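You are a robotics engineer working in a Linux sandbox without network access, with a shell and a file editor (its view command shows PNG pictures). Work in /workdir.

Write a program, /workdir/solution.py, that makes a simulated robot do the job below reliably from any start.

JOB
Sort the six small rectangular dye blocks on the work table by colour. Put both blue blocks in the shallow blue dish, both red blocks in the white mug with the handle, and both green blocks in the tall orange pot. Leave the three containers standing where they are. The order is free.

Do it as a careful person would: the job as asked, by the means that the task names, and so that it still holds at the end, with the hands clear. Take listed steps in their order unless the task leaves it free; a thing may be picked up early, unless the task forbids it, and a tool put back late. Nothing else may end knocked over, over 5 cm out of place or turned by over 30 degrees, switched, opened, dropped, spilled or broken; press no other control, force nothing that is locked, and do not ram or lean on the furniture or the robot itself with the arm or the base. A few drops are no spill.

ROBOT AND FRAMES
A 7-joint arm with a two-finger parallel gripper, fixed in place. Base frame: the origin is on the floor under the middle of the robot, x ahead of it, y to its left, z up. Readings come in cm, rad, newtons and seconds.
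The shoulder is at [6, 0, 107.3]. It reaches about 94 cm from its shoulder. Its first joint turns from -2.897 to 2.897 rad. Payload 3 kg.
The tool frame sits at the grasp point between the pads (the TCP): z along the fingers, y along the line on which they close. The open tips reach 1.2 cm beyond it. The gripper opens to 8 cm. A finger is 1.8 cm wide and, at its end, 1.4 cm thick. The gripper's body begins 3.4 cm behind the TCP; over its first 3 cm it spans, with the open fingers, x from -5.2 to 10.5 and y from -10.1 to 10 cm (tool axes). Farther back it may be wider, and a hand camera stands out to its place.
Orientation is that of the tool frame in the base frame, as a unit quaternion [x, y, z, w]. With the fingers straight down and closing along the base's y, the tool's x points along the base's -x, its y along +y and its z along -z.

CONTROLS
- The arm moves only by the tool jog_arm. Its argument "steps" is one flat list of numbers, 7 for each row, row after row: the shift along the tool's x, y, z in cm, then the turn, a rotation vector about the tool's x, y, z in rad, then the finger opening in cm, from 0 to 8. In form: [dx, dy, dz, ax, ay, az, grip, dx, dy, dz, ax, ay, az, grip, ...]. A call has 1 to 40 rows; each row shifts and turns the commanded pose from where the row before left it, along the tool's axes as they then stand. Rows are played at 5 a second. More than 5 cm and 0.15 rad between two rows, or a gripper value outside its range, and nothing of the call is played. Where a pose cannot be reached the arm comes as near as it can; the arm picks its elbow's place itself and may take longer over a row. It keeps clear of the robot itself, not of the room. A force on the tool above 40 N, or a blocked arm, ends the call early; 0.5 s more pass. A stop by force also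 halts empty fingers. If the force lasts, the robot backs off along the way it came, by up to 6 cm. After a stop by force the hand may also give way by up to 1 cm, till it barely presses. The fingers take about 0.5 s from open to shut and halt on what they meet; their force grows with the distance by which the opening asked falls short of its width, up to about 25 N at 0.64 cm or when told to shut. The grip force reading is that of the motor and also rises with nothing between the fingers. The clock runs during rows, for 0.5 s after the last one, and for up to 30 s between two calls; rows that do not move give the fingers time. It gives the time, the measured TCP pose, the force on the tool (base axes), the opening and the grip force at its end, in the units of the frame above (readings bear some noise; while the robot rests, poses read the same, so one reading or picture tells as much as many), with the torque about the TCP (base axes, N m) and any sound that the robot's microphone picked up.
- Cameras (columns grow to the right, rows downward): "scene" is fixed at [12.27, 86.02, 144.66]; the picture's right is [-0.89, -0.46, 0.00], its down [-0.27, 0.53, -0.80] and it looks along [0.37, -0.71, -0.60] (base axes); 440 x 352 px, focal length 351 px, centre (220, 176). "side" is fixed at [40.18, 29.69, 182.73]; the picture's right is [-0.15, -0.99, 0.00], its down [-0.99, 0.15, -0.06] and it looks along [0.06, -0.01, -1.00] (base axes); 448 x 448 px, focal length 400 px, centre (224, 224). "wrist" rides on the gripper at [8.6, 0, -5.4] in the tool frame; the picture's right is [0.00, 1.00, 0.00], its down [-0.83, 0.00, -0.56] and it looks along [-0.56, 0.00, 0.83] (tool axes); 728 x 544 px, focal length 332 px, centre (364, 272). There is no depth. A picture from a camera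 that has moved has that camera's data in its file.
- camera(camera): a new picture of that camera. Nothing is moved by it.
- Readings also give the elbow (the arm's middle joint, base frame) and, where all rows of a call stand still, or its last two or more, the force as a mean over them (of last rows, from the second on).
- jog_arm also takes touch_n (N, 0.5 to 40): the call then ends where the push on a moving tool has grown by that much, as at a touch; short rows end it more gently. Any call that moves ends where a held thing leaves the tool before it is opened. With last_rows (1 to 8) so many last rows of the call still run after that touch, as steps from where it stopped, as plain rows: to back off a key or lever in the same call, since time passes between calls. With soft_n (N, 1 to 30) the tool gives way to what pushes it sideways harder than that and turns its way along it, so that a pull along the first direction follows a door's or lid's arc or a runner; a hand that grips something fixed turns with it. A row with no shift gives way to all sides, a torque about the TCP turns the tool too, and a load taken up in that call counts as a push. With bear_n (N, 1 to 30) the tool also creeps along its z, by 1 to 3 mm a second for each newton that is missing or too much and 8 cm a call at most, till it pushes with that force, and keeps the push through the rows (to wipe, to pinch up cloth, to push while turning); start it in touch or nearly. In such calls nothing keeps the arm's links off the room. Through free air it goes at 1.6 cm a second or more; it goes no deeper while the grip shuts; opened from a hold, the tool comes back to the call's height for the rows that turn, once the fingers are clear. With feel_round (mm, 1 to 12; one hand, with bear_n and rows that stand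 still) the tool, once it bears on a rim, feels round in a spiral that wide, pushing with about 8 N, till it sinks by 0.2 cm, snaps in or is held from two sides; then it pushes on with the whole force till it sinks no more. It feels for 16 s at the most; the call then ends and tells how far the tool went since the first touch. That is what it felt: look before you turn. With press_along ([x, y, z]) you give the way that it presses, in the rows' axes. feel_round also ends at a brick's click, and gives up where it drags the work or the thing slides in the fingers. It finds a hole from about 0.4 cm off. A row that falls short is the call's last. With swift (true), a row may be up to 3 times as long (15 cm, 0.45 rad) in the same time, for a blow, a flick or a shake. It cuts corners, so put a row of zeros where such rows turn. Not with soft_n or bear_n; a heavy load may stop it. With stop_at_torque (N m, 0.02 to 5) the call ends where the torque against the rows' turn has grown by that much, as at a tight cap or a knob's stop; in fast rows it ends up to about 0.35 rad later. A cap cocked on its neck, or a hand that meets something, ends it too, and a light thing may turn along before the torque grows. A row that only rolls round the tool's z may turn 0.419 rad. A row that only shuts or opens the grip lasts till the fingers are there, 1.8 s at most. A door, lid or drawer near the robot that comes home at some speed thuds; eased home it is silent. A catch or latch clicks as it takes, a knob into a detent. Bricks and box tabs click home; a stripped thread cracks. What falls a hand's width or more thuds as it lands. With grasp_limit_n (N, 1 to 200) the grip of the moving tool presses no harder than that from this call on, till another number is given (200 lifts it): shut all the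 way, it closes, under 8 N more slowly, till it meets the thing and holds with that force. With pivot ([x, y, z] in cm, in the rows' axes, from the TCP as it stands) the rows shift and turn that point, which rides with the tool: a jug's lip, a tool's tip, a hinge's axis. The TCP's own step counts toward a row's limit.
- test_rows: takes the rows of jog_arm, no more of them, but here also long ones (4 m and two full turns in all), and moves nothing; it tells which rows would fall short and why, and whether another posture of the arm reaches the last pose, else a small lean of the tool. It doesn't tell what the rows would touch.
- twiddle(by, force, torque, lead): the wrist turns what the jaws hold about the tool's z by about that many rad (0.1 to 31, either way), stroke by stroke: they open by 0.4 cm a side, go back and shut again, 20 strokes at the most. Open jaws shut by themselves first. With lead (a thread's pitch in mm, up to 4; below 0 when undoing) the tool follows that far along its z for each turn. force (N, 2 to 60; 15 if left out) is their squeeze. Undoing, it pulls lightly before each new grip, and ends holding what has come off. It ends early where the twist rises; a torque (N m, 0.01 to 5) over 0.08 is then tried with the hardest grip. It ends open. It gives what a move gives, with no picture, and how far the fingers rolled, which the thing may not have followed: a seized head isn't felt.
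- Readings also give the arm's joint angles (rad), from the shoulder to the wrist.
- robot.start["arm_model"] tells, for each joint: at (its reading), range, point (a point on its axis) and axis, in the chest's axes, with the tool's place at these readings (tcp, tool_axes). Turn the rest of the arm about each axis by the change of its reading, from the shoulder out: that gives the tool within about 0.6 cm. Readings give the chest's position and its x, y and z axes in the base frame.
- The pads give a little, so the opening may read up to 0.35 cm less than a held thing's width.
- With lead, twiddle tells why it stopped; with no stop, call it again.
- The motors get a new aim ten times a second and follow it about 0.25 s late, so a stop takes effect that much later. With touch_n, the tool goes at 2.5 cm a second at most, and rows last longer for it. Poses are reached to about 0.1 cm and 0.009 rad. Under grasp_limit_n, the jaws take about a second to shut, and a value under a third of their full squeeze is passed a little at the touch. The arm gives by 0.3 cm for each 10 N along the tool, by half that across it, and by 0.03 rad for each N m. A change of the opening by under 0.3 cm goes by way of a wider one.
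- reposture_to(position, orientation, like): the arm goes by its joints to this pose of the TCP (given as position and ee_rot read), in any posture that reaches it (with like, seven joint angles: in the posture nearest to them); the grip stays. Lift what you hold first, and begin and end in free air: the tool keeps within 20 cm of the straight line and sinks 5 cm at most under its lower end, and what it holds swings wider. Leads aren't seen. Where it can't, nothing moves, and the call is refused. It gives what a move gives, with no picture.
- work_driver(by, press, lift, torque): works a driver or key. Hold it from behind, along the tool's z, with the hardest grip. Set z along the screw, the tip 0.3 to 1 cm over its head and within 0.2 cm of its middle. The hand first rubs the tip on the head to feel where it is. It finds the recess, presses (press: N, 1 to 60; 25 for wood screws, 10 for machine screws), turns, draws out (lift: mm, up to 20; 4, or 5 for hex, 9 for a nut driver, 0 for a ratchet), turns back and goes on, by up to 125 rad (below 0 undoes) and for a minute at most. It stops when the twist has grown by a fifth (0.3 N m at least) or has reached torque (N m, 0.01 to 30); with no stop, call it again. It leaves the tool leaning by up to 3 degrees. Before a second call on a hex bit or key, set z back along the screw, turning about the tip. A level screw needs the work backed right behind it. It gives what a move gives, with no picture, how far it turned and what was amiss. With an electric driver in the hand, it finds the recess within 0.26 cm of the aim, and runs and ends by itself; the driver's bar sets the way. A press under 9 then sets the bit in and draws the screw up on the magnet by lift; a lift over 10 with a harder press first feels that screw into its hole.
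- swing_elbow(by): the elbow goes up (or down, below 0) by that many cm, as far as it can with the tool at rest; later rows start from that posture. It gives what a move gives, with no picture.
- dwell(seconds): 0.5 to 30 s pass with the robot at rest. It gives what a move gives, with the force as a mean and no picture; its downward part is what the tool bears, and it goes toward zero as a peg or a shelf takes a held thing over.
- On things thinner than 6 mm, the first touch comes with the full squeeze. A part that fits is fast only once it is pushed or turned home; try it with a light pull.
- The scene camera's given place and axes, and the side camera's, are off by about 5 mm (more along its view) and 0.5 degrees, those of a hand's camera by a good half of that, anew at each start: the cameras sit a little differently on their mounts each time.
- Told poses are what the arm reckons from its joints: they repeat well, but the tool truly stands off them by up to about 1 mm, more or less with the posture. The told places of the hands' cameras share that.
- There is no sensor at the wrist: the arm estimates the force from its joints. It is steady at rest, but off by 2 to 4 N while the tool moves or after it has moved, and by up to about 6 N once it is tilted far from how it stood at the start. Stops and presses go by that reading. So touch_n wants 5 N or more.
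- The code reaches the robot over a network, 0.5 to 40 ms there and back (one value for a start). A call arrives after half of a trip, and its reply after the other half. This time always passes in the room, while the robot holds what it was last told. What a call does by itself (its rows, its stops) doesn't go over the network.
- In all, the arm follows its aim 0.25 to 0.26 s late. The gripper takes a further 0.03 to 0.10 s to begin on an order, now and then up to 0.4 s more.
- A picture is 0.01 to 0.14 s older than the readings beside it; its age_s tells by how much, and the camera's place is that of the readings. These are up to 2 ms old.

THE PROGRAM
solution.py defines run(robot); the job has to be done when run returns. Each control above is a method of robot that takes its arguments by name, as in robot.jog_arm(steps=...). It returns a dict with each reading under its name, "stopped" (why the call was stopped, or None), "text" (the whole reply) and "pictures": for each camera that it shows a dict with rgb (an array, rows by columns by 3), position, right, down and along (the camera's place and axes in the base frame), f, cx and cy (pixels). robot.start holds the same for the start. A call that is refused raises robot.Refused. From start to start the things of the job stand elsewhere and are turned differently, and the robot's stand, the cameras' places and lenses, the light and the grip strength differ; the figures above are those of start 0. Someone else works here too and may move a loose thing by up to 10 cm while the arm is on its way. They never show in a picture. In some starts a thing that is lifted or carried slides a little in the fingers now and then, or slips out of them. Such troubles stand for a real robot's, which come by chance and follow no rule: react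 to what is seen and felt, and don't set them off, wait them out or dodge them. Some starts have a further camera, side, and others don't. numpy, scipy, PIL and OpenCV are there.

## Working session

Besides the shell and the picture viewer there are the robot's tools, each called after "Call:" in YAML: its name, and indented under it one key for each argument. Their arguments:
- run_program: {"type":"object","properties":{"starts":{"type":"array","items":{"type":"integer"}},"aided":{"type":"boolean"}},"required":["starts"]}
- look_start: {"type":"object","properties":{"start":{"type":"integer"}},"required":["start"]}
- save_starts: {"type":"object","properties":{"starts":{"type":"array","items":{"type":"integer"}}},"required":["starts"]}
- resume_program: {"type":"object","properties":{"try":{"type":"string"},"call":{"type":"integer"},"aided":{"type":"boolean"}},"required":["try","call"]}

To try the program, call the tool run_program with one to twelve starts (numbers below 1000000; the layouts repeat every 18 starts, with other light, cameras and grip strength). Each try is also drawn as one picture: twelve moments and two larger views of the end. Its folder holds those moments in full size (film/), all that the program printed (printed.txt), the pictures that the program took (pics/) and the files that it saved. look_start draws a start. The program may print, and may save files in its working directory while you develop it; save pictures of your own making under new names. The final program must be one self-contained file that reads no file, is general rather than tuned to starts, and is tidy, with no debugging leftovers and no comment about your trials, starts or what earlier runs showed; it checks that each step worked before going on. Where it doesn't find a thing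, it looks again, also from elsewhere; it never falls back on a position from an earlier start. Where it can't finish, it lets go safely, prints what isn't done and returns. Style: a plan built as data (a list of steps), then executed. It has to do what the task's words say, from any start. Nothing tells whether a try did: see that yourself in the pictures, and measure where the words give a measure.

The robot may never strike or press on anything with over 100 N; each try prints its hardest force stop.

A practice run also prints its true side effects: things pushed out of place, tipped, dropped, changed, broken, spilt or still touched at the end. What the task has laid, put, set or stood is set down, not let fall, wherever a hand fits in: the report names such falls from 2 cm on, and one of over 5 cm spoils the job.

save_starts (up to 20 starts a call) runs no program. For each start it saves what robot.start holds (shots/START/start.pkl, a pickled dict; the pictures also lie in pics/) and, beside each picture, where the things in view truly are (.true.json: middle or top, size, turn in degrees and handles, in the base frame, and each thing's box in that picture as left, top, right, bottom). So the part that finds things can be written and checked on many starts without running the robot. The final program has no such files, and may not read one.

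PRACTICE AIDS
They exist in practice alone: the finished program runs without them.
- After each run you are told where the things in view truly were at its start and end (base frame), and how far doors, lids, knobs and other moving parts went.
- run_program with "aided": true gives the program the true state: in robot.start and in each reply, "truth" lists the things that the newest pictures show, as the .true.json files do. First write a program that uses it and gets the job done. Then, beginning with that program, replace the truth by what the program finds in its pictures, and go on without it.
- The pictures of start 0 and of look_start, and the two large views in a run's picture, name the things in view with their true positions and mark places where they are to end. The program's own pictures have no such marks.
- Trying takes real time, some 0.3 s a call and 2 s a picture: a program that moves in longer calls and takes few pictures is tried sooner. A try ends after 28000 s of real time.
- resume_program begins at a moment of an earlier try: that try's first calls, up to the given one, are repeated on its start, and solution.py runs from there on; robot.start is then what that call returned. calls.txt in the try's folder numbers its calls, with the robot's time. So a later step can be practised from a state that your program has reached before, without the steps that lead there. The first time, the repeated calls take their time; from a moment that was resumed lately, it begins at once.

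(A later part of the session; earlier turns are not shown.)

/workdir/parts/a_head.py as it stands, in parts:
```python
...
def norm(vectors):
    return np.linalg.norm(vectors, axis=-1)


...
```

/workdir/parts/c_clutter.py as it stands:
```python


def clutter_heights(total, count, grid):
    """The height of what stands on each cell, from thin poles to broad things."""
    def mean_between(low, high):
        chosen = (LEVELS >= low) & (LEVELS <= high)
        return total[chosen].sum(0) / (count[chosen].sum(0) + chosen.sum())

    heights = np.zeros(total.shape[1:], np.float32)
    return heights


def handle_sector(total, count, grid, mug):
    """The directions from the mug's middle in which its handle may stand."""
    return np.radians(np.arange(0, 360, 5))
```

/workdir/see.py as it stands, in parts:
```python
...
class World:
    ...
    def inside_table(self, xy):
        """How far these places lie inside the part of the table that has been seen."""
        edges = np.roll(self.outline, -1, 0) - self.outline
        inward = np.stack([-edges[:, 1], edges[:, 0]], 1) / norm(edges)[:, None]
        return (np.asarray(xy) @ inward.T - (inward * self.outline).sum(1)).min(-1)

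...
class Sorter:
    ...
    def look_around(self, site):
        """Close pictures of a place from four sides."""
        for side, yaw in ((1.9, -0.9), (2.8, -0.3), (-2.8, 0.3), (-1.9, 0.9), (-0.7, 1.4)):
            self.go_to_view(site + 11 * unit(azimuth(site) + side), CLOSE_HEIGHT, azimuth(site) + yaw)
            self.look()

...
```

Call:
run_program:
  starts: [0,1,2,3,4,5,8,10,13,15,17,7]
  aided: true

```text
start 0: the program crashed; ended at 5 s after 2 calls; force stops 0; side effects: none; picture: runs/006_start0/film.png
truly, at the start (base frame, cm): dye block middle [36.9, 44.6, 76.6], turned 27.0 degrees; white mug middle [50.0, 49.6, 80.7], turned -31.0 degrees; dye block middle [64.3, 24.1, 76.6], turned -142.0 degrees; dye block middle [45.7, 34.9, 76.6], turned -118.0 degrees; wax cube dish middle [70.0, 34.7, 77.1], turned -45.0 degrees; dye block middle [74.7, 23.6, 76.6], turned 131.0 degrees; dye block middle [59.4, 40.2, 76.6], turned -6.0 degrees; tool pot middle [80.2, 10.5, 81.8], turned 104.0 degrees; dye block middle [34.7, 49.9, 76.6], turned -45.0 degrees
truly, at the end (base frame, cm): dye block middle [36.9, 44.6, 76.6], turned 27.0 degrees; white mug middle [50.0, 49.6, 80.7], turned -31.0 degrees; dye block middle [64.3, 24.1, 76.6], turned -142.0 degrees; dye block middle [45.7, 34.9, 76.6], turned -118.0 degrees; wax cube dish middle [70.0, 34.7, 77.1], turned -45.0 degrees; dye block middle [74.7, 23.6, 76.6], turned 131.0 degrees; dye block middle [59.4, 40.2, 76.6], turned -6.0 degrees; tool pot middle [80.2, 10.5, 81.8], turned 104.0 degrees; dye block middle [34.7, 49.9, 76.6], turned -45.0 degrees; tabbed wick middle [58.9, 60.6, 79.0], turned -45.0 degrees; tabbed wick middle [62.9, 55.3, 79.0], turned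 -45.0 degrees; fluted tart mould middle [56.2, 66.1, 77.0], turned -45.0 degrees; tabbed wick middle [63.7, 59.6, 79.0], turned -45.0 degrees; tabbed wick middle [62.8, 61.9, 79.0], turned -45.0 degrees; fluted tart mould middle [50.5, 71.8, 77.0], turned -45.0 degrees; wick centring bar middle [69.6, 61.2, 76.1], turned -40.0 degrees
Traceback (most recent call last):
  File "solution.py", line 965, in run
    t=time.process_time(); f()
                           ~^^
  File "solution.py", line 930, in overview
    views += self.pictures_from(stands, OVERVIEW_HEIGHT)
             ~~~~~~~~~~~~~~~~~~^^^^^^^^^^^^^^^^^^^^^^^^^
  File "solution.py", line 889, in pictures_from
    views.append(self.arm.picture())
                 ~~~~~~~~~~~~~~~~^^
  File "solution.py", line 814, in picture
    return View(self.robot.camera(camera="wrist")["pictures"]["wrist"], self.width)
                ~~~~~~~~~~~~~~~~~^^^^^^^^^^^^^^^^
  File "solution.py", line 960, in camera
    log.append((r['grip_width'],r.get('truth',[])))
                ~^^^^^^^^^^^^^^
KeyError: 'grip_width'

start 1: the program crashed; ended at 3 s after 2 calls; force stops 0; side effects: none; picture: runs/006_start1/film.png
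truly, at the start (base frame, cm): dye block middle [39.9, 48.8, 76.6], turned 115.0 degrees; white mug middle [56.3, 41.6, 80.7], turned -73.0 degrees; dye block middle [63.9, 16.8, 76.6], turned 141.0 degrees; dye block middle [38.4, 34.2, 76.6], turned 1.0 degrees; wax cube dish middle [69.0, 26.3, 77.1], turned -58.0 degrees; dye block middle [65.6, 10.0, 76.6], turned -165.0 degrees; dye block middle [51.4, 22.4, 76.6], turned -2.0 degrees; tool pot middle [78.8, 15.0, 81.8], turned 95.0 degrees; dye block middle [31.5, 44.6, 76.6], turned -79.0 degrees
truly, at the end (base frame, cm): dye block middle [39.9, 48.8, 76.6], turned 115.0 degrees; white mug middle [56.3, 41.6, 80.7], turned -73.0 degrees; dye block middle [63.9, 16.8, 76.6], turned 141.0 degrees; dye block middle [38.4, 34.2, 76.6], turned 1.0 degrees; wax cube dish middle [69.0, 26.3, 77.1], turned -58.0 degrees; dye block middle [65.6, 10.0, 76.6], turned -165.0 degrees; dye block middle [51.4, 22.4, 76.6], turned -2.0 degrees; tool pot middle [78.8, 15.0, 81.8], turned 95.0 degrees; dye block middle [31.5, 44.6, 76.6], turned -79.0 degrees; tabbed wick middle [59.4, 51.8, 79.0], turned -45.0 degrees; tabbed wick middle [55.4, 57.1, 79.0], turned -45.0 degrees; tabbed wick middle [60.2, 56.1, 79.0], turned -45.0 degrees; tabbed wick middle [59.3, 58.3, 79.0], turned -45.0 degrees; fluted tart mould middle [52.7, 62.6, 77.0], turned -45.0 degrees; fluted tart mould middle [47.0, 68.2, 77.0], turned -45.0 degrees; wick centring bar middle [66.1, 57.6, 76.1], turned -40.0 degrees
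Traceback (most recent call last):
  File "solution.py", line 965, in run
    t=time.process_time(); f()
                           ~^^
  File "solution.py", line 930, in overview
    views += self.pictures_from(stands, OVERVIEW_HEIGHT)
             ~~~~~~~~~~~~~~~~~~^^^^^^^^^^^^^^^^^^^^^^^^^
  File "solution.py", line 889, in pictures_from
    views.append(self.arm.picture())
                 ~~~~~~~~~~~~~~~~^^
  File "solution.py", line 814, in picture
    return View(self.robot.camera(camera="wrist")["pictures"]["wrist"], self.width)
                ~~~~~~~~~~~~~~~~~^^^^^^^^^^^^^^^^
  File "solution.py", line 960, in camera
    log.append((r['grip_width'],r.get('truth',[])))
                ~^^^^^^^^^^^^^^
KeyError: 'grip_width'

start 2: the program crashed; ended at 3 s after 2 calls; force stops 0; side effects: none; picture: runs/006_start2/film.png
truly, at the start (base frame, cm): dye block middle [47.1, 2.4, 76.6], turned -90.0 degrees; white mug middle [62.7, 6.7, 80.7], turned 42.0 degrees; dye block middle [52.6, -31.2, 76.6], turned 57.0 degrees; dye block middle [48.3, -9.6, 76.6], turned 25.0 degrees; wax cube dish middle [64.0, -20.0, 77.1], turned -90.0 degrees; dye block middle [54.6, -43.8, 76.6], turned 75.0 degrees; dye block middle [51.0, -15.0, 76.6], turned -90.0 degrees; tool pot middle [65.9, -36.5, 81.8], turned -63.0 degrees; dye block middle [47.6, 8.5, 76.6], turned -107.0 degrees
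truly, at the end (base frame, cm): dye block middle [47.1, 2.4, 76.6], turned -90.0 degrees; white mug middle [62.7, 6.7, 80.7], turned 42.0 degrees; dye block middle [52.6, -31.2, 76.6], turned 57.0 degrees; dye block middle [48.3, -9.6, 76.6], turned 25.0 degrees; wax cube dish middle [64.0, -20.0, 77.1], turned -90.0 degrees; dye block middle [54.6, -43.8, 76.6], turned 75.0 degrees; dye block middle [51.0, -15.0, 76.6], turned -90.0 degrees; tool pot middle [65.9, -36.5, 81.8], turned -63.0 degrees; dye block middle [47.6, 8.5, 76.6], turned -107.0 degrees; tabbed wick middle [73.6, -0.4, 79.0], turned -90.0 degrees; tabbed wick middle [74.5, 6.2, 79.0], turned -90.0 degrees; tabbed wick middle [77.2, 2.1, 79.0], turned -90.0 degrees; tabbed wick middle [78.2, 4.3, 79.0], turned -90.0 degrees; fluted tart mould middle [76.5, 12.0, 77.0], turned -90.0 degrees; wick centring bar middle [82.5, -1.0, 76.1], turned -85.0 degrees; fluted tart mould middle [76.5, 20.0, 77.0], turned -90.0 degrees
Traceback (most recent call last):
  File "solution.py", line 965, in run
    t=time.process_time(); f()
                           ~^^
  File "solution.py", line 930, in overview
    views += self.pictures_from(stands, OVERVIEW_HEIGHT)
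             ~~~~~~~~~~~~~~~~~~^^^^^^^^^^^^^^^^^^^^^^^^^
  File "solution.py", line 889, in pictures_from
    views.append(self.arm.picture())
                 ~~~~~~~~~~~~~~~~^^
  File "solution.py", line 814, in picture
    return View(self.robot.camera(camera="wrist")["pictures"]["wrist"], self.width)
                ~~~~~~~~~~~~~~~~~^^^^^^^^^^^^^^^^
  File "solution.py", line 960, in camera
    log.append((r['grip_width'],r.get('truth',[])))
                ~^^^^^^^^^^^^^^
KeyError: 'grip_width'

start 3: the program crashed; ended at 3 s after 2 calls; force stops 0; side effects: none; picture: runs/006_start3/film.png
truly, at the start (base frame, cm): dye block middle [39.1, 49.6, 76.6], turned 175.0 degrees; white mug middle [53.8, 50.8, 80.7], turned -45.0 degrees; dye block middle [69.1, 25.0, 76.6], turned -98.0 degrees; dye block middle [45.4, 44.5, 76.6], turned -166.0 degrees; wax cube dish middle [66.5, 38.2, 77.1], turned -45.0 degrees; dye block middle [74.0, 14.6, 76.6], turned -138.0 degrees; dye block middle [51.5, 31.3, 76.6], turned 121.0 degrees; tool pot middle [81.9, 20.9, 81.8], turned 8.0 degrees; dye block middle [47.2, 64.8, 76.6], turned -28.0 degrees
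truly, at the end (base frame, cm): dye block middle [39.1, 49.6, 76.6], turned 175.0 degrees; white mug middle [53.8, 50.8, 80.7], turned -45.0 degrees; dye block middle [69.1, 25.0, 76.6], turned -98.0 degrees; dye block middle [45.4, 44.5, 76.6], turned -166.0 degrees; wax cube dish middle [66.5, 38.2, 77.1], turned -45.0 degrees; dye block middle [74.0, 14.6, 76.6], turned -138.0 degrees; dye block middle [51.5, 31.3, 76.6], turned 121.0 degrees; tool pot middle [81.9, 20.9, 81.8], turned 8.0 degrees; dye block middle [47.2, 64.8, 76.6], turned -28.0 degrees; tabbed wick middle [59.4, 58.8, 79.0], turned -45.0 degrees; tabbed wick middle [55.4, 64.1, 79.0], turned -45.0 degrees; tabbed wick middle [60.2, 63.1, 79.0], turned -45.0 degrees; tabbed wick middle [59.3, 65.4, 79.0], turned -45.0 degrees; fluted tart mould middle [52.7, 69.7, 77.0], turned -45.0 degrees; fluted tart mould middle [47.0, 75.3, 77.0], turned -45.0 degrees; wick centring bar middle [66.1, 64.7, 76.1], turned -40.0 degrees
Traceback (most recent call last):
  File "solution.py", line 965, in run
    t=time.process_time(); f()
                           ~^^
  File "solution.py", line 930, in overview
    views += self.pictures_from(stands, OVERVIEW_HEIGHT)
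             ~~~~~~~~~~~~~~~~~~^^^^^^^^^^^^^^^^^^^^^^^^^
  File "solution.py", line 889, in pictures_from
    views.append(self.arm.picture())
                 ~~~~~~~~~~~~~~~~^^
  File "solution.py", line 814, in picture
    return View(self.robot.camera(camera="wrist")["pictures"]["wrist"], self.width)
                ~~~~~~~~~~~~~~~~~^^^^^^^^^^^^^^^^
  File "solution.py", line 960, in camera
    log.append((r['grip_width'],r.get('truth',[])))
                ~^^^^^^^^^^^^^^
KeyError: 'grip_width'

start 4: the program crashed; ended at 4 s after 2 calls; force stops 0; side effects: none; picture: runs/006_start4/film.png
truly, at the start (base frame, cm): dye block middle [39.7, 42.6, 76.6], turned -41.0 degrees; white mug middle [47.8, 46.1, 80.7], turned -39.0 degrees; dye block middle [55.9, 16.6, 76.6], turned -58.0 degrees; dye block middle [44.1, 31.3, 76.6], turned -63.0 degrees; wax cube dish middle [66.5, 30.4, 77.1], turned -35.0 degrees; dye block middle [68.7, 5.5, 76.6], turned 97.0 degrees; dye block middle [51.8, 30.5, 76.6], turned 18.0 degrees; tool pot middle [79.8, 15.8, 81.8], turned -39.0 degrees; dye block middle [38.4, 55.4, 76.6], turned -83.0 degrees
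truly, at the end (base frame, cm): dye block middle [39.7, 42.6, 76.6], turned -41.0 degrees; white mug middle [47.8, 46.1, 80.7], turned -39.0 degrees; dye block middle [55.9, 16.6, 76.6], turned -58.0 degrees; dye block middle [44.1, 31.3, 76.6], turned -63.0 degrees; wax cube dish middle [66.5, 30.4, 77.1], turned -35.0 degrees; dye block middle [68.7, 5.5, 76.6], turned 97.0 degrees; dye block middle [51.8, 30.5, 76.6], turned 18.0 degrees; tool pot middle [79.8, 15.8, 81.8], turned -39.0 degrees; dye block middle [38.4, 55.4, 76.6], turned -83.0 degrees; tabbed wick middle [55.8, 55.3, 79.0], turned -45.0 degrees; tabbed wick middle [51.8, 60.6, 79.0], turned -45.0 degrees; tabbed wick middle [56.6, 59.6, 79.0], turned -45.0 degrees; tabbed wick middle [55.8, 61.9, 79.0], turned -45.0 degrees; fluted tart mould middle [49.1, 66.1, 77.0], turned -45.0 degrees; wick centring bar middle [62.6, 61.2, 76.1], turned -40.0 degrees; fluted tart mould middle [43.5, 71.8, 77.0], turned -45.0 degrees
Traceback (most recent call last):
  File "solution.py", line 965, in run
    t=time.process_time(); f()
                           ~^^
  File "solution.py", line 930, in overview
    views += self.pictures_from(stands, OVERVIEW_HEIGHT)
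             ~~~~~~~~~~~~~~~~~~^^^^^^^^^^^^^^^^^^^^^^^^^
  File "solution.py", line 889, in pictures_from
    views.append(self.arm.picture())
                 ~~~~~~~~~~~~~~~~^^
  File "solution.py", line 814, in picture
    return View(self.robot.camera(camera="wrist")["pictures"]["wrist"], self.width)
                ~~~~~~~~~~~~~~~~~^^^^^^^^^^^^^^^^
  File "solution.py", line 960, in camera
    log.append((r['grip_width'],r.get('truth',[])))
                ~^^^^^^^^^^^^^^
KeyError: 'grip_width'

start 5: the program crashed; ended at 3 s after 2 calls; force stops 0; side effects: none; picture: runs/006_start5/film.png
truly, at the start (base frame, cm): dye block middle [34.3, 39.9, 76.6], turned -31.0 degrees; white mug middle [42.2, 47.7, 80.7], turned -134.0 degrees; dye block middle [63.1, 19.9, 76.6], turned 74.0 degrees; dye block middle [51.4, 40.0, 76.6], turned 151.0 degrees; wax cube dish middle [59.1, 32.4, 77.1], turned 149.0 degrees; dye block middle [69.6, 4.9, 76.6], turned -101.0 degrees; dye block middle [54.0, 20.1, 76.6], turned -124.0 degrees; tool pot middle [72.1, 23.8, 81.8], turned -50.0 degrees; dye block middle [23.8, 42.4, 76.6], turned -90.0 degrees; tabbed wick middle [52.3, 51.8, 79.0], turned -45.0 degrees; tabbed wick middle [48.3, 57.1, 79.0], turned -45.0 degrees; tabbed wick middle [53.1, 56.1, 79.0], turned -45.0 degrees
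truly, at the end (base frame, cm): dye block middle [34.3, 39.9, 76.6], turned -31.0 degrees; white mug middle [42.2, 47.7, 80.7], turned -134.0 degrees; dye block middle [63.1, 19.9, 76.6], turned 74.0 degrees; dye block middle [51.4, 40.0, 76.6], turned 151.0 degrees; wax cube dish middle [59.1, 32.4, 77.1], turned 149.0 degrees; dye block middle [69.6, 4.9, 76.6], turned -101.0 degrees; dye block middle [54.0, 20.1, 76.6], turned -124.0 degrees; tool pot middle [72.1, 23.8, 81.8], turned -50.0 degrees; dye block middle [23.8, 42.4, 76.6], turned -90.0 degrees; tabbed wick middle [52.3, 51.8, 79.0], turned -45.0 degrees; tabbed wick middle [53.1, 56.1, 79.0], turned -45.0 degrees; tabbed wick middle [48.3, 57.1, 79.0], turned -45.0 degrees; tabbed wick middle [52.2, 58.4, 79.0], turned -45.0 degrees; wick centring bar middle [59.0, 57.7, 76.1], turned -40.0 degrees; fluted tart mould middle [45.6, 62.6, 77.0], turned -45.0 degrees; wick centring bar middle [61.1, 59.8, 76.1], turned -49.0 degrees
Traceback (most recent call last):
  File "solution.py", line 965, in run
    t=time.process_time(); f()
                           ~^^
  File "solution.py", line 930, in overview
    views += self.pictures_from(stands, OVERVIEW_HEIGHT)
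             ~~~~~~~~~~~~~~~~~~^^^^^^^^^^^^^^^^^^^^^^^^^
  File "solution.py", line 889, in pictures_from
    views.append(self.arm.picture())
                 ~~~~~~~~~~~~~~~~^^
  File "solution.py", line 814, in picture
    return View(self.robot.camera(camera="wrist")["pictures"]["wrist"], self.width)
                ~~~~~~~~~~~~~~~~~^^^^^^^^^^^^^^^^
  File "solution.py", line 960, in camera
    log.append((r['grip_width'],r.get('truth',[])))
                ~^^^^^^^^^^^^^^
KeyError: 'grip_width'

start 8: the program crashed; ended at 4 s after 2 calls; force stops 0; side effects: none; picture: runs/006_start8/film.png
truly, at the start (base frame, cm): dye block middle [40.5, 44.9, 76.6], turned 13.0 degrees; white mug middle [50.3, 47.3, 80.7], turned -45.0 degrees; dye block middle [53.9, 23.1, 76.6], turned -17.0 degrees; dye block middle [39.7, 38.2, 76.6], turned 121.0 degrees; wax cube dish middle [60.7, 33.9, 77.1], turned 47.0 degrees; dye block middle [59.7, 16.0, 76.6], turned 16.0 degrees; dye block middle [42.1, 30.1, 76.6], turned 36.0 degrees; tool pot middle [76.1, 21.3, 81.8], turned -91.0 degrees; dye block middle [43.6, 53.8, 76.6], turned -24.0 degrees
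truly, at the end (base frame, cm): dye block middle [40.5, 44.9, 76.6], turned 13.0 degrees; white mug middle [50.3, 47.3, 80.7], turned -45.0 degrees; dye block middle [53.9, 23.1, 76.6], turned -17.0 degrees; dye block middle [39.7, 38.2, 76.6], turned 121.0 degrees; wax cube dish middle [60.7, 33.9, 77.1], turned 47.0 degrees; dye block middle [59.7, 16.0, 76.6], turned 16.0 degrees; dye block middle [42.1, 30.1, 76.6], turned 36.0 degrees; tool pot middle [76.1, 21.3, 81.8], turned -91.0 degrees; dye block middle [43.6, 53.8, 76.6], turned -24.0 degrees; tabbed wick middle [55.8, 55.3, 79.0], turned -45.0 degrees; tabbed wick middle [51.8, 60.6, 79.0], turned -45.0 degrees; tabbed wick middle [56.6, 59.6, 79.0], turned -45.0 degrees; tabbed wick middle [55.8, 61.9, 79.0], turned -45.0 degrees; fluted tart mould middle [49.1, 66.1, 77.0], turned -45.0 degrees; fluted tart mould middle [43.5, 71.8, 77.0], turned -45.0 degrees; wick centring bar middle [62.6, 61.2, 76.1], turned -40.0 degrees
Traceback (most recent call last):
  File "solution.py", line 965, in run
    t=time.process_time(); f()
                           ~^^
  File "solution.py", line 930, in overview
    views += self.pictures_from(stands, OVERVIEW_HEIGHT)
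             ~~~~~~~~~~~~~~~~~~^^^^^^^^^^^^^^^^^^^^^^^^^
  File "solution.py", line 889, in pictures_from
    views.append(self.arm.picture())
                 ~~~~~~~~~~~~~~~~^^
  File "solution.py", line 814, in picture
    return View(self.robot.camera(camera="wrist")["pictures"]["wrist"], self.width)
                ~~~~~~~~~~~~~~~~~^^^^^^^^^^^^^^^^
  File "solution.py", line 960, in camera
    log.append((r['grip_width'],r.get('truth',[])))
                ~^^^^^^^^^^^^^^
KeyError: 'grip_width'

start 10: the program crashed; ended at 3 s after 2 calls; force stops 0; side effects: none; picture: runs/006_start10/film.png
truly, at the start (base frame, cm): dye block middle [50.7, -5.7, 76.6], turned -52.0 degrees; white mug middle [61.4, 4.8, 80.7], turned -57.0 degrees; dye block middle [58.3, -36.2, 76.6], turned 64.0 degrees; dye block middle [52.3, -12.4, 76.6], turned -68.0 degrees; wax cube dish middle [64.0, -25.0, 77.1], turned -90.0 degrees; dye block middle [46.7, -37.8, 76.6], turned 73.0 degrees; dye block middle [48.1, -24.0, 76.6], turned -175.0 degrees; tool pot middle [54.9, -48.6, 81.8], turned -127.0 degrees; dye block middle [48.6, 5.0, 76.6], turned 5.0 degrees
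truly, at the end (base frame, cm): dye block middle [50.7, -5.7, 76.6], turned -52.0 degrees; white mug middle [61.4, 4.8, 80.7], turned -57.0 degrees; dye block middle [58.3, -36.2, 76.6], turned 64.0 degrees; dye block middle [52.3, -12.4, 76.6], turned -68.0 degrees; wax cube dish middle [64.0, -25.0, 77.1], turned -90.0 degrees; dye block middle [46.7, -37.8, 76.6], turned 73.0 degrees; dye block middle [48.1, -24.0, 76.6], turned -175.0 degrees; tool pot middle [54.9, -48.6, 81.8], turned -127.0 degrees; dye block middle [48.6, 5.0, 76.6], turned 5.0 degrees; tabbed wick middle [73.6, -5.4, 79.0], turned -90.0 degrees; tabbed wick middle [74.5, 1.2, 79.0], turned -90.0 degrees; tabbed wick middle [77.2, -2.9, 79.0], turned -90.0 degrees; tabbed wick middle [78.2, -0.7, 79.0], turned -90.0 degrees; fluted tart mould middle [76.5, 7.0, 77.0], turned -90.0 degrees; wick centring bar middle [82.5, -6.0, 76.1], turned -85.0 degrees; fluted tart mould middle [76.5, 15.0, 77.0], turned -90.0 degrees
Traceback (most recent call last):
  File "solution.py", line 965, in run
    t=time.process_time(); f()
                           ~^^
  File "solution.py", line 930, in overview
    views += self.pictures_from(stands, OVERVIEW_HEIGHT)
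             ~~~~~~~~~~~~~~~~~~^^^^^^^^^^^^^^^^^^^^^^^^^
  File "solution.py", line 889, in pictures_from
    views.append(self.arm.picture())
                 ~~~~~~~~~~~~~~~~^^
  File "solution.py", line 814, in picture
    return View(self.robot.camera(camera="wrist")["pictures"]["wrist"], self.width)
                ~~~~~~~~~~~~~~~~~^^^^^^^^^^^^^^^^
  File "solution.py", line 960, in camera
    log.append((r['grip_width'],r.get('truth',[])))
                ~^^^^^^^^^^^^^^
KeyError: 'grip_width'

start 13: the program crashed; ended at 4 s after 2 calls; force stops 0; side effects: none; picture: runs/006_start13/film.png
truly, at the start (base frame, cm): dye block middle [46.1, 57.6, 76.6], turned -142.0 degrees; white mug middle [42.8, 45.8, 80.7], turned 148.0 degrees; dye block middle [55.0, 23.9, 76.6], turned 157.0 degrees; dye block middle [37.7, 37.6, 76.6], turned -23.0 degrees; wax cube dish middle [59.7, 34.3, 77.1], turned -133.0 degrees; dye block middle [60.9, 15.7, 76.6], turned 83.0 degrees; dye block middle [46.5, 29.6, 76.6], turned 88.0 degrees; tool pot middle [78.7, 15.7, 81.8], turned 52.0 degrees; dye block middle [28.6, 50.4, 76.6], turned -135.0 degrees
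truly, at the end (base frame, cm): dye block middle [46.1, 57.6, 76.6], turned -142.0 degrees; white mug middle [42.8, 45.8, 80.7], turned 148.0 degrees; dye block middle [55.0, 23.9, 76.6], turned 157.0 degrees; dye block middle [37.7, 37.6, 76.6], turned -23.0 degrees; wax cube dish middle [59.7, 34.3, 77.1], turned -133.0 degrees; dye block middle [60.9, 15.7, 76.6], turned 83.0 degrees; dye block middle [46.5, 29.6, 76.6], turned 88.0 degrees; tool pot middle [78.7, 15.7, 81.8], turned 52.0 degrees; dye block middle [28.6, 50.4, 76.6], turned -135.0 degrees; tabbed wick middle [55.8, 55.3, 79.0], turned -45.0 degrees; tabbed wick middle [51.8, 60.6, 79.0], turned -45.0 degrees; tabbed wick middle [56.6, 59.6, 79.0], turned -45.0 degrees; fluted tart mould middle [49.1, 66.1, 77.0], turned -45.0 degrees; tabbed wick middle [55.8, 61.9, 79.0], turned -45.0 degrees; fluted tart mould middle [43.5, 71.8, 77.0], turned -45.0 degrees; wick centring bar middle [62.6, 61.2, 76.1], turned -40.0 degrees
Traceback (most recent call last):
  File "solution.py", line 965, in run
    t=time.process_time(); f()
                           ~^^
  File "solution.py", line 930, in overview
    views += self.pictures_from(stands, OVERVIEW_HEIGHT)
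             ~~~~~~~~~~~~~~~~~~^^^^^^^^^^^^^^^^^^^^^^^^^
  File "solution.py", line 889, in pictures_from
    views.append(self.arm.picture())
                 ~~~~~~~~~~~~~~~~^^
  File "solution.py", line 814, in picture
    return View(self.robot.camera(camera="wrist")["pictures"]["wrist"], self.width)
                ~~~~~~~~~~~~~~~~~^^^^^^^^^^^^^^^^
  File "solution.py", line 960, in camera
    log.append((r['grip_width'],r.get('truth',[])))
                ~^^^^^^^^^^^^^^
KeyError: 'grip_width'

start 15: the program crashed; ended at 3 s after 2 calls; force stops 0; side effects: none; picture: runs/006_start15/film.png
truly, at the start (base frame, cm): dye block middle [72.0, 6.6, 76.6], turned 177.0 degrees; white mug middle [69.0, -2.2, 80.7], turned -90.0 degrees; dye block middle [59.4, -24.7, 76.6], turned -155.0 degrees; dye block middle [61.0, 2.7, 76.6], turned -164.0 degrees; wax cube dish middle [69.0, -20.0, 77.1], turned -90.0 degrees; dye block middle [60.8, -31.4, 76.6], turned -81.0 degrees; dye block middle [54.6, -11.3, 76.6], turned 81.0 degrees; tool pot middle [52.5, -44.7, 81.8], turned 119.0 degrees; dye block middle [62.5, 10.5, 76.6], turned -68.0 degrees
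truly, at the end (base frame, cm): dye block middle [72.0, 6.6, 76.6], turned 177.0 degrees; white mug middle [69.0, -2.2, 80.7], turned -90.0 degrees; dye block middle [59.4, -24.7, 76.6], turned -155.0 degrees; dye block middle [61.0, 2.7, 76.6], turned -164.0 degrees; wax cube dish middle [69.0, -20.0, 77.1], turned -90.0 degrees; dye block middle [60.8, -31.4, 76.6], turned -81.0 degrees; dye block middle [54.6, -11.3, 76.6], turned 81.0 degrees; tool pot middle [52.5, -44.7, 81.8], turned 119.0 degrees; dye block middle [62.5, 10.5, 76.6], turned -68.0 degrees; tabbed wick middle [79.5, 6.2, 79.0], turned -90.0 degrees; tabbed wick middle [78.6, -0.4, 79.0], turned -90.0 degrees; tabbed wick middle [82.2, 2.1, 79.0], turned -90.0 degrees; fluted tart mould middle [81.5, 12.0, 77.0], turned -90.0 degrees; tabbed wick middle [83.2, 4.3, 79.0], turned -90.0 degrees; fluted tart mould middle [81.5, 20.0, 77.0], turned -90.0 degrees; wick centring bar middle [87.5, -1.0, 76.1], turned -85.0 degrees
Traceback (most recent call last):
  File "solution.py", line 965, in run
    t=time.process_time(); f()
                           ~^^
  File "solution.py", line 930, in overview
    views += self.pictures_from(stands, OVERVIEW_HEIGHT)
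             ~~~~~~~~~~~~~~~~~~^^^^^^^^^^^^^^^^^^^^^^^^^
  File "solution.py", line 889, in pictures_from
    views.append(self.arm.picture())
                 ~~~~~~~~~~~~~~~~^^
  File "solution.py", line 814, in picture
    return View(self.robot.camera(camera="wrist")["pictures"]["wrist"], self.width)
                ~~~~~~~~~~~~~~~~~^^^^^^^^^^^^^^^^
  File "solution.py", line 960, in camera
    log.append((r['grip_width'],r.get('truth',[])))
                ~^^^^^^^^^^^^^^
KeyError: 'grip_width'

start 17: the program crashed; ended at 3 s after 2 calls; force stops 0; side effects: none; picture: runs/006_start17/film.png
truly, at the start (base frame, cm): dye block middle [46.0, 56.1, 76.6], turned -124.0 degrees; white mug middle [58.5, 47.7, 80.7], turned 43.0 degrees; dye block middle [68.2, 26.0, 76.6], turned 4.0 degrees; dye block middle [40.2, 36.8, 76.6], turned -73.0 degrees; wax cube dish middle [62.9, 34.6, 77.1], turned -45.0 degrees; dye block middle [65.0, 10.3, 76.6], turned -16.0 degrees; dye block middle [46.9, 26.0, 76.6], turned 158.0 degrees; tool pot middle [75.2, 11.6, 81.8], turned -137.0 degrees; dye block middle [36.6, 50.3, 76.6], turned 133.0 degrees
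truly, at the end (base frame, cm): dye block middle [46.0, 56.1, 76.6], turned -124.0 degrees; white mug middle [58.5, 47.7, 80.7], turned 43.0 degrees; dye block middle [68.2, 26.0, 76.6], turned 4.0 degrees; dye block middle [40.2, 36.8, 76.6], turned -73.0 degrees; wax cube dish middle [62.9, 34.6, 77.1], turned -45.0 degrees; dye block middle [65.0, 10.3, 76.6], turned -16.0 degrees; dye block middle [46.9, 26.0, 76.6], turned 158.0 degrees; tool pot middle [75.2, 11.6, 81.8], turned -137.0 degrees; dye block middle [36.6, 50.3, 76.6], turned 133.0 degrees; tabbed wick middle [55.9, 55.3, 79.0], turned -45.0 degrees; tabbed wick middle [51.8, 60.6, 79.0], turned -45.0 degrees; tabbed wick middle [56.6, 59.6, 79.0], turned -45.0 degrees; tabbed wick middle [55.8, 61.9, 79.0], turned -45.0 degrees; fluted tart mould middle [49.1, 66.1, 77.0], turned -45.0 degrees; fluted tart mould middle [43.5, 71.8, 77.0], turned -45.0 degrees; wick centring bar middle [62.6, 61.2, 76.1], turned -40.0 degrees
Traceback (most recent call last):
  File "solution.py", line 965, in run
    t=time.process_time(); f()
                           ~^^
  File "solution.py", line 930, in overview
    views += self.pictures_from(stands, OVERVIEW_HEIGHT)
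             ~~~~~~~~~~~~~~~~~~^^^^^^^^^^^^^^^^^^^^^^^^^
  File "solution.py", line 889, in pictures_from
    views.append(self.arm.picture())
                 ~~~~~~~~~~~~~~~~^^
  File "solution.py", line 814, in picture
    return View(self.robot.camera(camera="wrist")["pictures"]["wrist"], self.width)
                ~~~~~~~~~~~~~~~~~^^^^^^^^^^^^^^^^
  File "solution.py", line 960, in camera
    log.append((r['grip_width'],r.get('truth',[])))
                ~^^^^^^^^^^^^^^
KeyError: 'grip_width'

start 7: the program crashed; ended at 3 s after 2 calls; force stops 0; side effects: none; picture: runs/006_start7/film.png
truly, at the start (base frame, cm): dye block middle [33.1, 40.9, 76.6], turned -81.0 degrees; white mug middle [51.8, 45.6, 80.7], turned -57.0 degrees; dye block middle [54.3, 25.2, 76.6], turned 53.0 degrees; dye block middle [42.2, 39.5, 76.6], turned 114.0 degrees; wax cube dish middle [62.9, 34.7, 77.1], turned -45.0 degrees; dye block middle [61.8, 14.3, 76.6], turned -71.0 degrees; dye block middle [48.2, 27.7, 76.6], turned 175.0 degrees; tool pot middle [68.9, 22.5, 81.8], turned -44.0 degrees; dye block middle [38.0, 49.3, 76.6], turned -33.0 degrees
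truly, at the end (base frame, cm): dye block middle [33.1, 40.9, 76.6], turned -81.0 degrees; white mug middle [51.8, 45.6, 80.7], turned -57.0 degrees; dye block middle [54.3, 25.2, 76.6], turned 53.0 degrees; dye block middle [42.2, 39.5, 76.6], turned 114.0 degrees; wax cube dish middle [62.9, 34.7, 77.1], turned -45.0 degrees; dye block middle [61.8, 14.3, 76.6], turned -71.0 degrees; dye block middle [48.2, 27.7, 76.6], turned 175.0 degrees; tool pot middle [68.9, 22.5, 81.8], turned -44.0 degrees; dye block middle [38.0, 49.3, 76.6], turned -33.0 degrees; tabbed wick middle [55.8, 55.3, 79.0], turned -45.0 degrees; tabbed wick middle [51.8, 60.6, 79.0], turned -45.0 degrees; tabbed wick middle [56.6, 59.6, 79.0], turned -45.0 degrees; fluted tart mould middle [49.1, 66.1, 77.0], turned -45.0 degrees; tabbed wick middle [55.8, 61.9, 79.0], turned -45.0 degrees; fluted tart mould middle [43.5, 71.8, 77.0], turned -45.0 degrees; wick centring bar middle [62.6, 61.2, 76.1], turned -40.0 degrees
Traceback (most recent call last):
  File "solution.py", line 965, in run
    t=time.process_time(); f()
                           ~^^
  File "solution.py", line 930, in overview
    views += self.pictures_from(stands, OVERVIEW_HEIGHT)
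             ~~~~~~~~~~~~~~~~~~^^^^^^^^^^^^^^^^^^^^^^^^^
  File "solution.py", line 889, in pictures_from
    views.append(self.arm.picture())
                 ~~~~~~~~~~~~~~~~^^
  File "solution.py", line 814, in picture
    return View(self.robot.camera(camera="wrist")["pictures"]["wrist"], self.width)
                ~~~~~~~~~~~~~~~~~^^^^^^^^^^^^^^^^
  File "solution.py", line 960, in camera
    log.append((r['grip_width'],r.get('truth',[])))
                ~^^^^^^^^^^^^^^
KeyError: 'grip_width'
```

```bash
cd /workdir && cat > parts/z_survey.py <<'EOF'


def run(robot):
    import json, time
    cam=robot.camera
    class R:
        def __getattr__(s,n): return getattr(robot,n)
        def camera(_,**k):
            r=cam(**k)
            log.append((s.arm.width,r.get('truth',[])))
            return r
    log=[]
    s=Sorter(R()); w=s.world
    try:
        for f in (s.overview,s.survey):
            t=time.process_time(); f()
            print(f.__name__,round(time.process_time()-t,1),round(w.table,2),w.mount[0].round(2),len(w.blocks),len(w.containers),w.unsure)
        far=max([b for b in w.blocks if b.misfit<.2],key=lambda b:w.inside_table(b.xy)-.3*norm(b.xy-w.containers['mug']))
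        s.look_around(far.xy)
    except Exception as e:
        import traceback; print(traceback.format_exc()[-400:])
    json.dump(log,open('truth.json','w'))
EOF
cat > build.sh <<'EOF'
#!/bin/bash
cd /workdir
cat parts/a_head.py parts/b_see.py parts/c_clutter.py parts/d_world.py parts/e_act.py > see.py
cat see.py "$@" > solution.py
python3 -m py_compile solution.py && python3 -m pyflakes solution.py 2>/dev/null
EOF
chmod +x build.sh; ./build.sh parts/z_survey.py; rm -rf runs/006*
```

```text
(no output)
```

Call:
run_program:
  starts: [3]
  aided: true

```text
start 3: the program ran to its end; ended at 76 s after 46 calls; force stops 0; side effects: none; picture: runs/007_start3/film.png
truly, at the start (base frame, cm): dye block middle [39.1, 49.6, 76.6], turned 175.0 degrees; white mug middle [53.8, 50.8, 80.7], turned -45.0 degrees; dye block middle [69.1, 25.0, 76.6], turned -98.0 degrees; dye block middle [45.4, 44.5, 76.6], turned -166.0 degrees; wax cube dish middle [66.5, 38.2, 77.1], turned -45.0 degrees; dye block middle [74.0, 14.6, 76.6], turned -138.0 degrees; dye block middle [51.5, 31.3, 76.6], turned 121.0 degrees; tool pot middle [81.9, 20.9, 81.8], turned 8.0 degrees; dye block middle [47.2, 64.8, 76.6], turned -28.0 degrees
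truly, at the end (base frame, cm): dye block middle [39.1, 49.6, 76.6], turned 175.0 degrees; white mug middle [53.8, 50.8, 80.7], turned -45.0 degrees; dye block middle [69.1, 25.0, 76.6], turned -98.0 degrees; dye block middle [45.4, 44.5, 76.6], turned -166.0 degrees; wax cube dish middle [66.5, 38.2, 77.1], turned -45.0 degrees; dye block middle [74.0, 14.6, 76.6], turned -138.0 degrees; dye block middle [51.5, 31.3, 76.6], turned 121.0 degrees; tool pot middle [81.9, 20.9, 81.8], turned 8.0 degrees; dye block middle [47.2, 64.8, 76.6], turned -28.0 degrees; fluted tart mould middle [52.7, 69.7, 77.0], turned -45.0 degrees; tabbed wick middle [55.4, 64.1, 79.0], turned -45.0 degrees; fluted tart mould middle [47.0, 75.3, 77.0], turned -45.0 degrees; tabbed wick middle [59.3, 65.4, 79.0], turned -45.0 degrees; tabbed wick middle [60.2, 63.1, 79.0], turned -45.0 degrees; tabbed wick middle [59.4, 58.8, 79.0], turned -45.0 degrees; tin lid middle [56.9, 83.1, 76.6], turned -45.0 degrees
overview 5.0 76.1 [0.16 0.29 0.03] 6 2 set()
survey 5.3 75.88 [0.18 0.31 0.28] 6 3 set()
```

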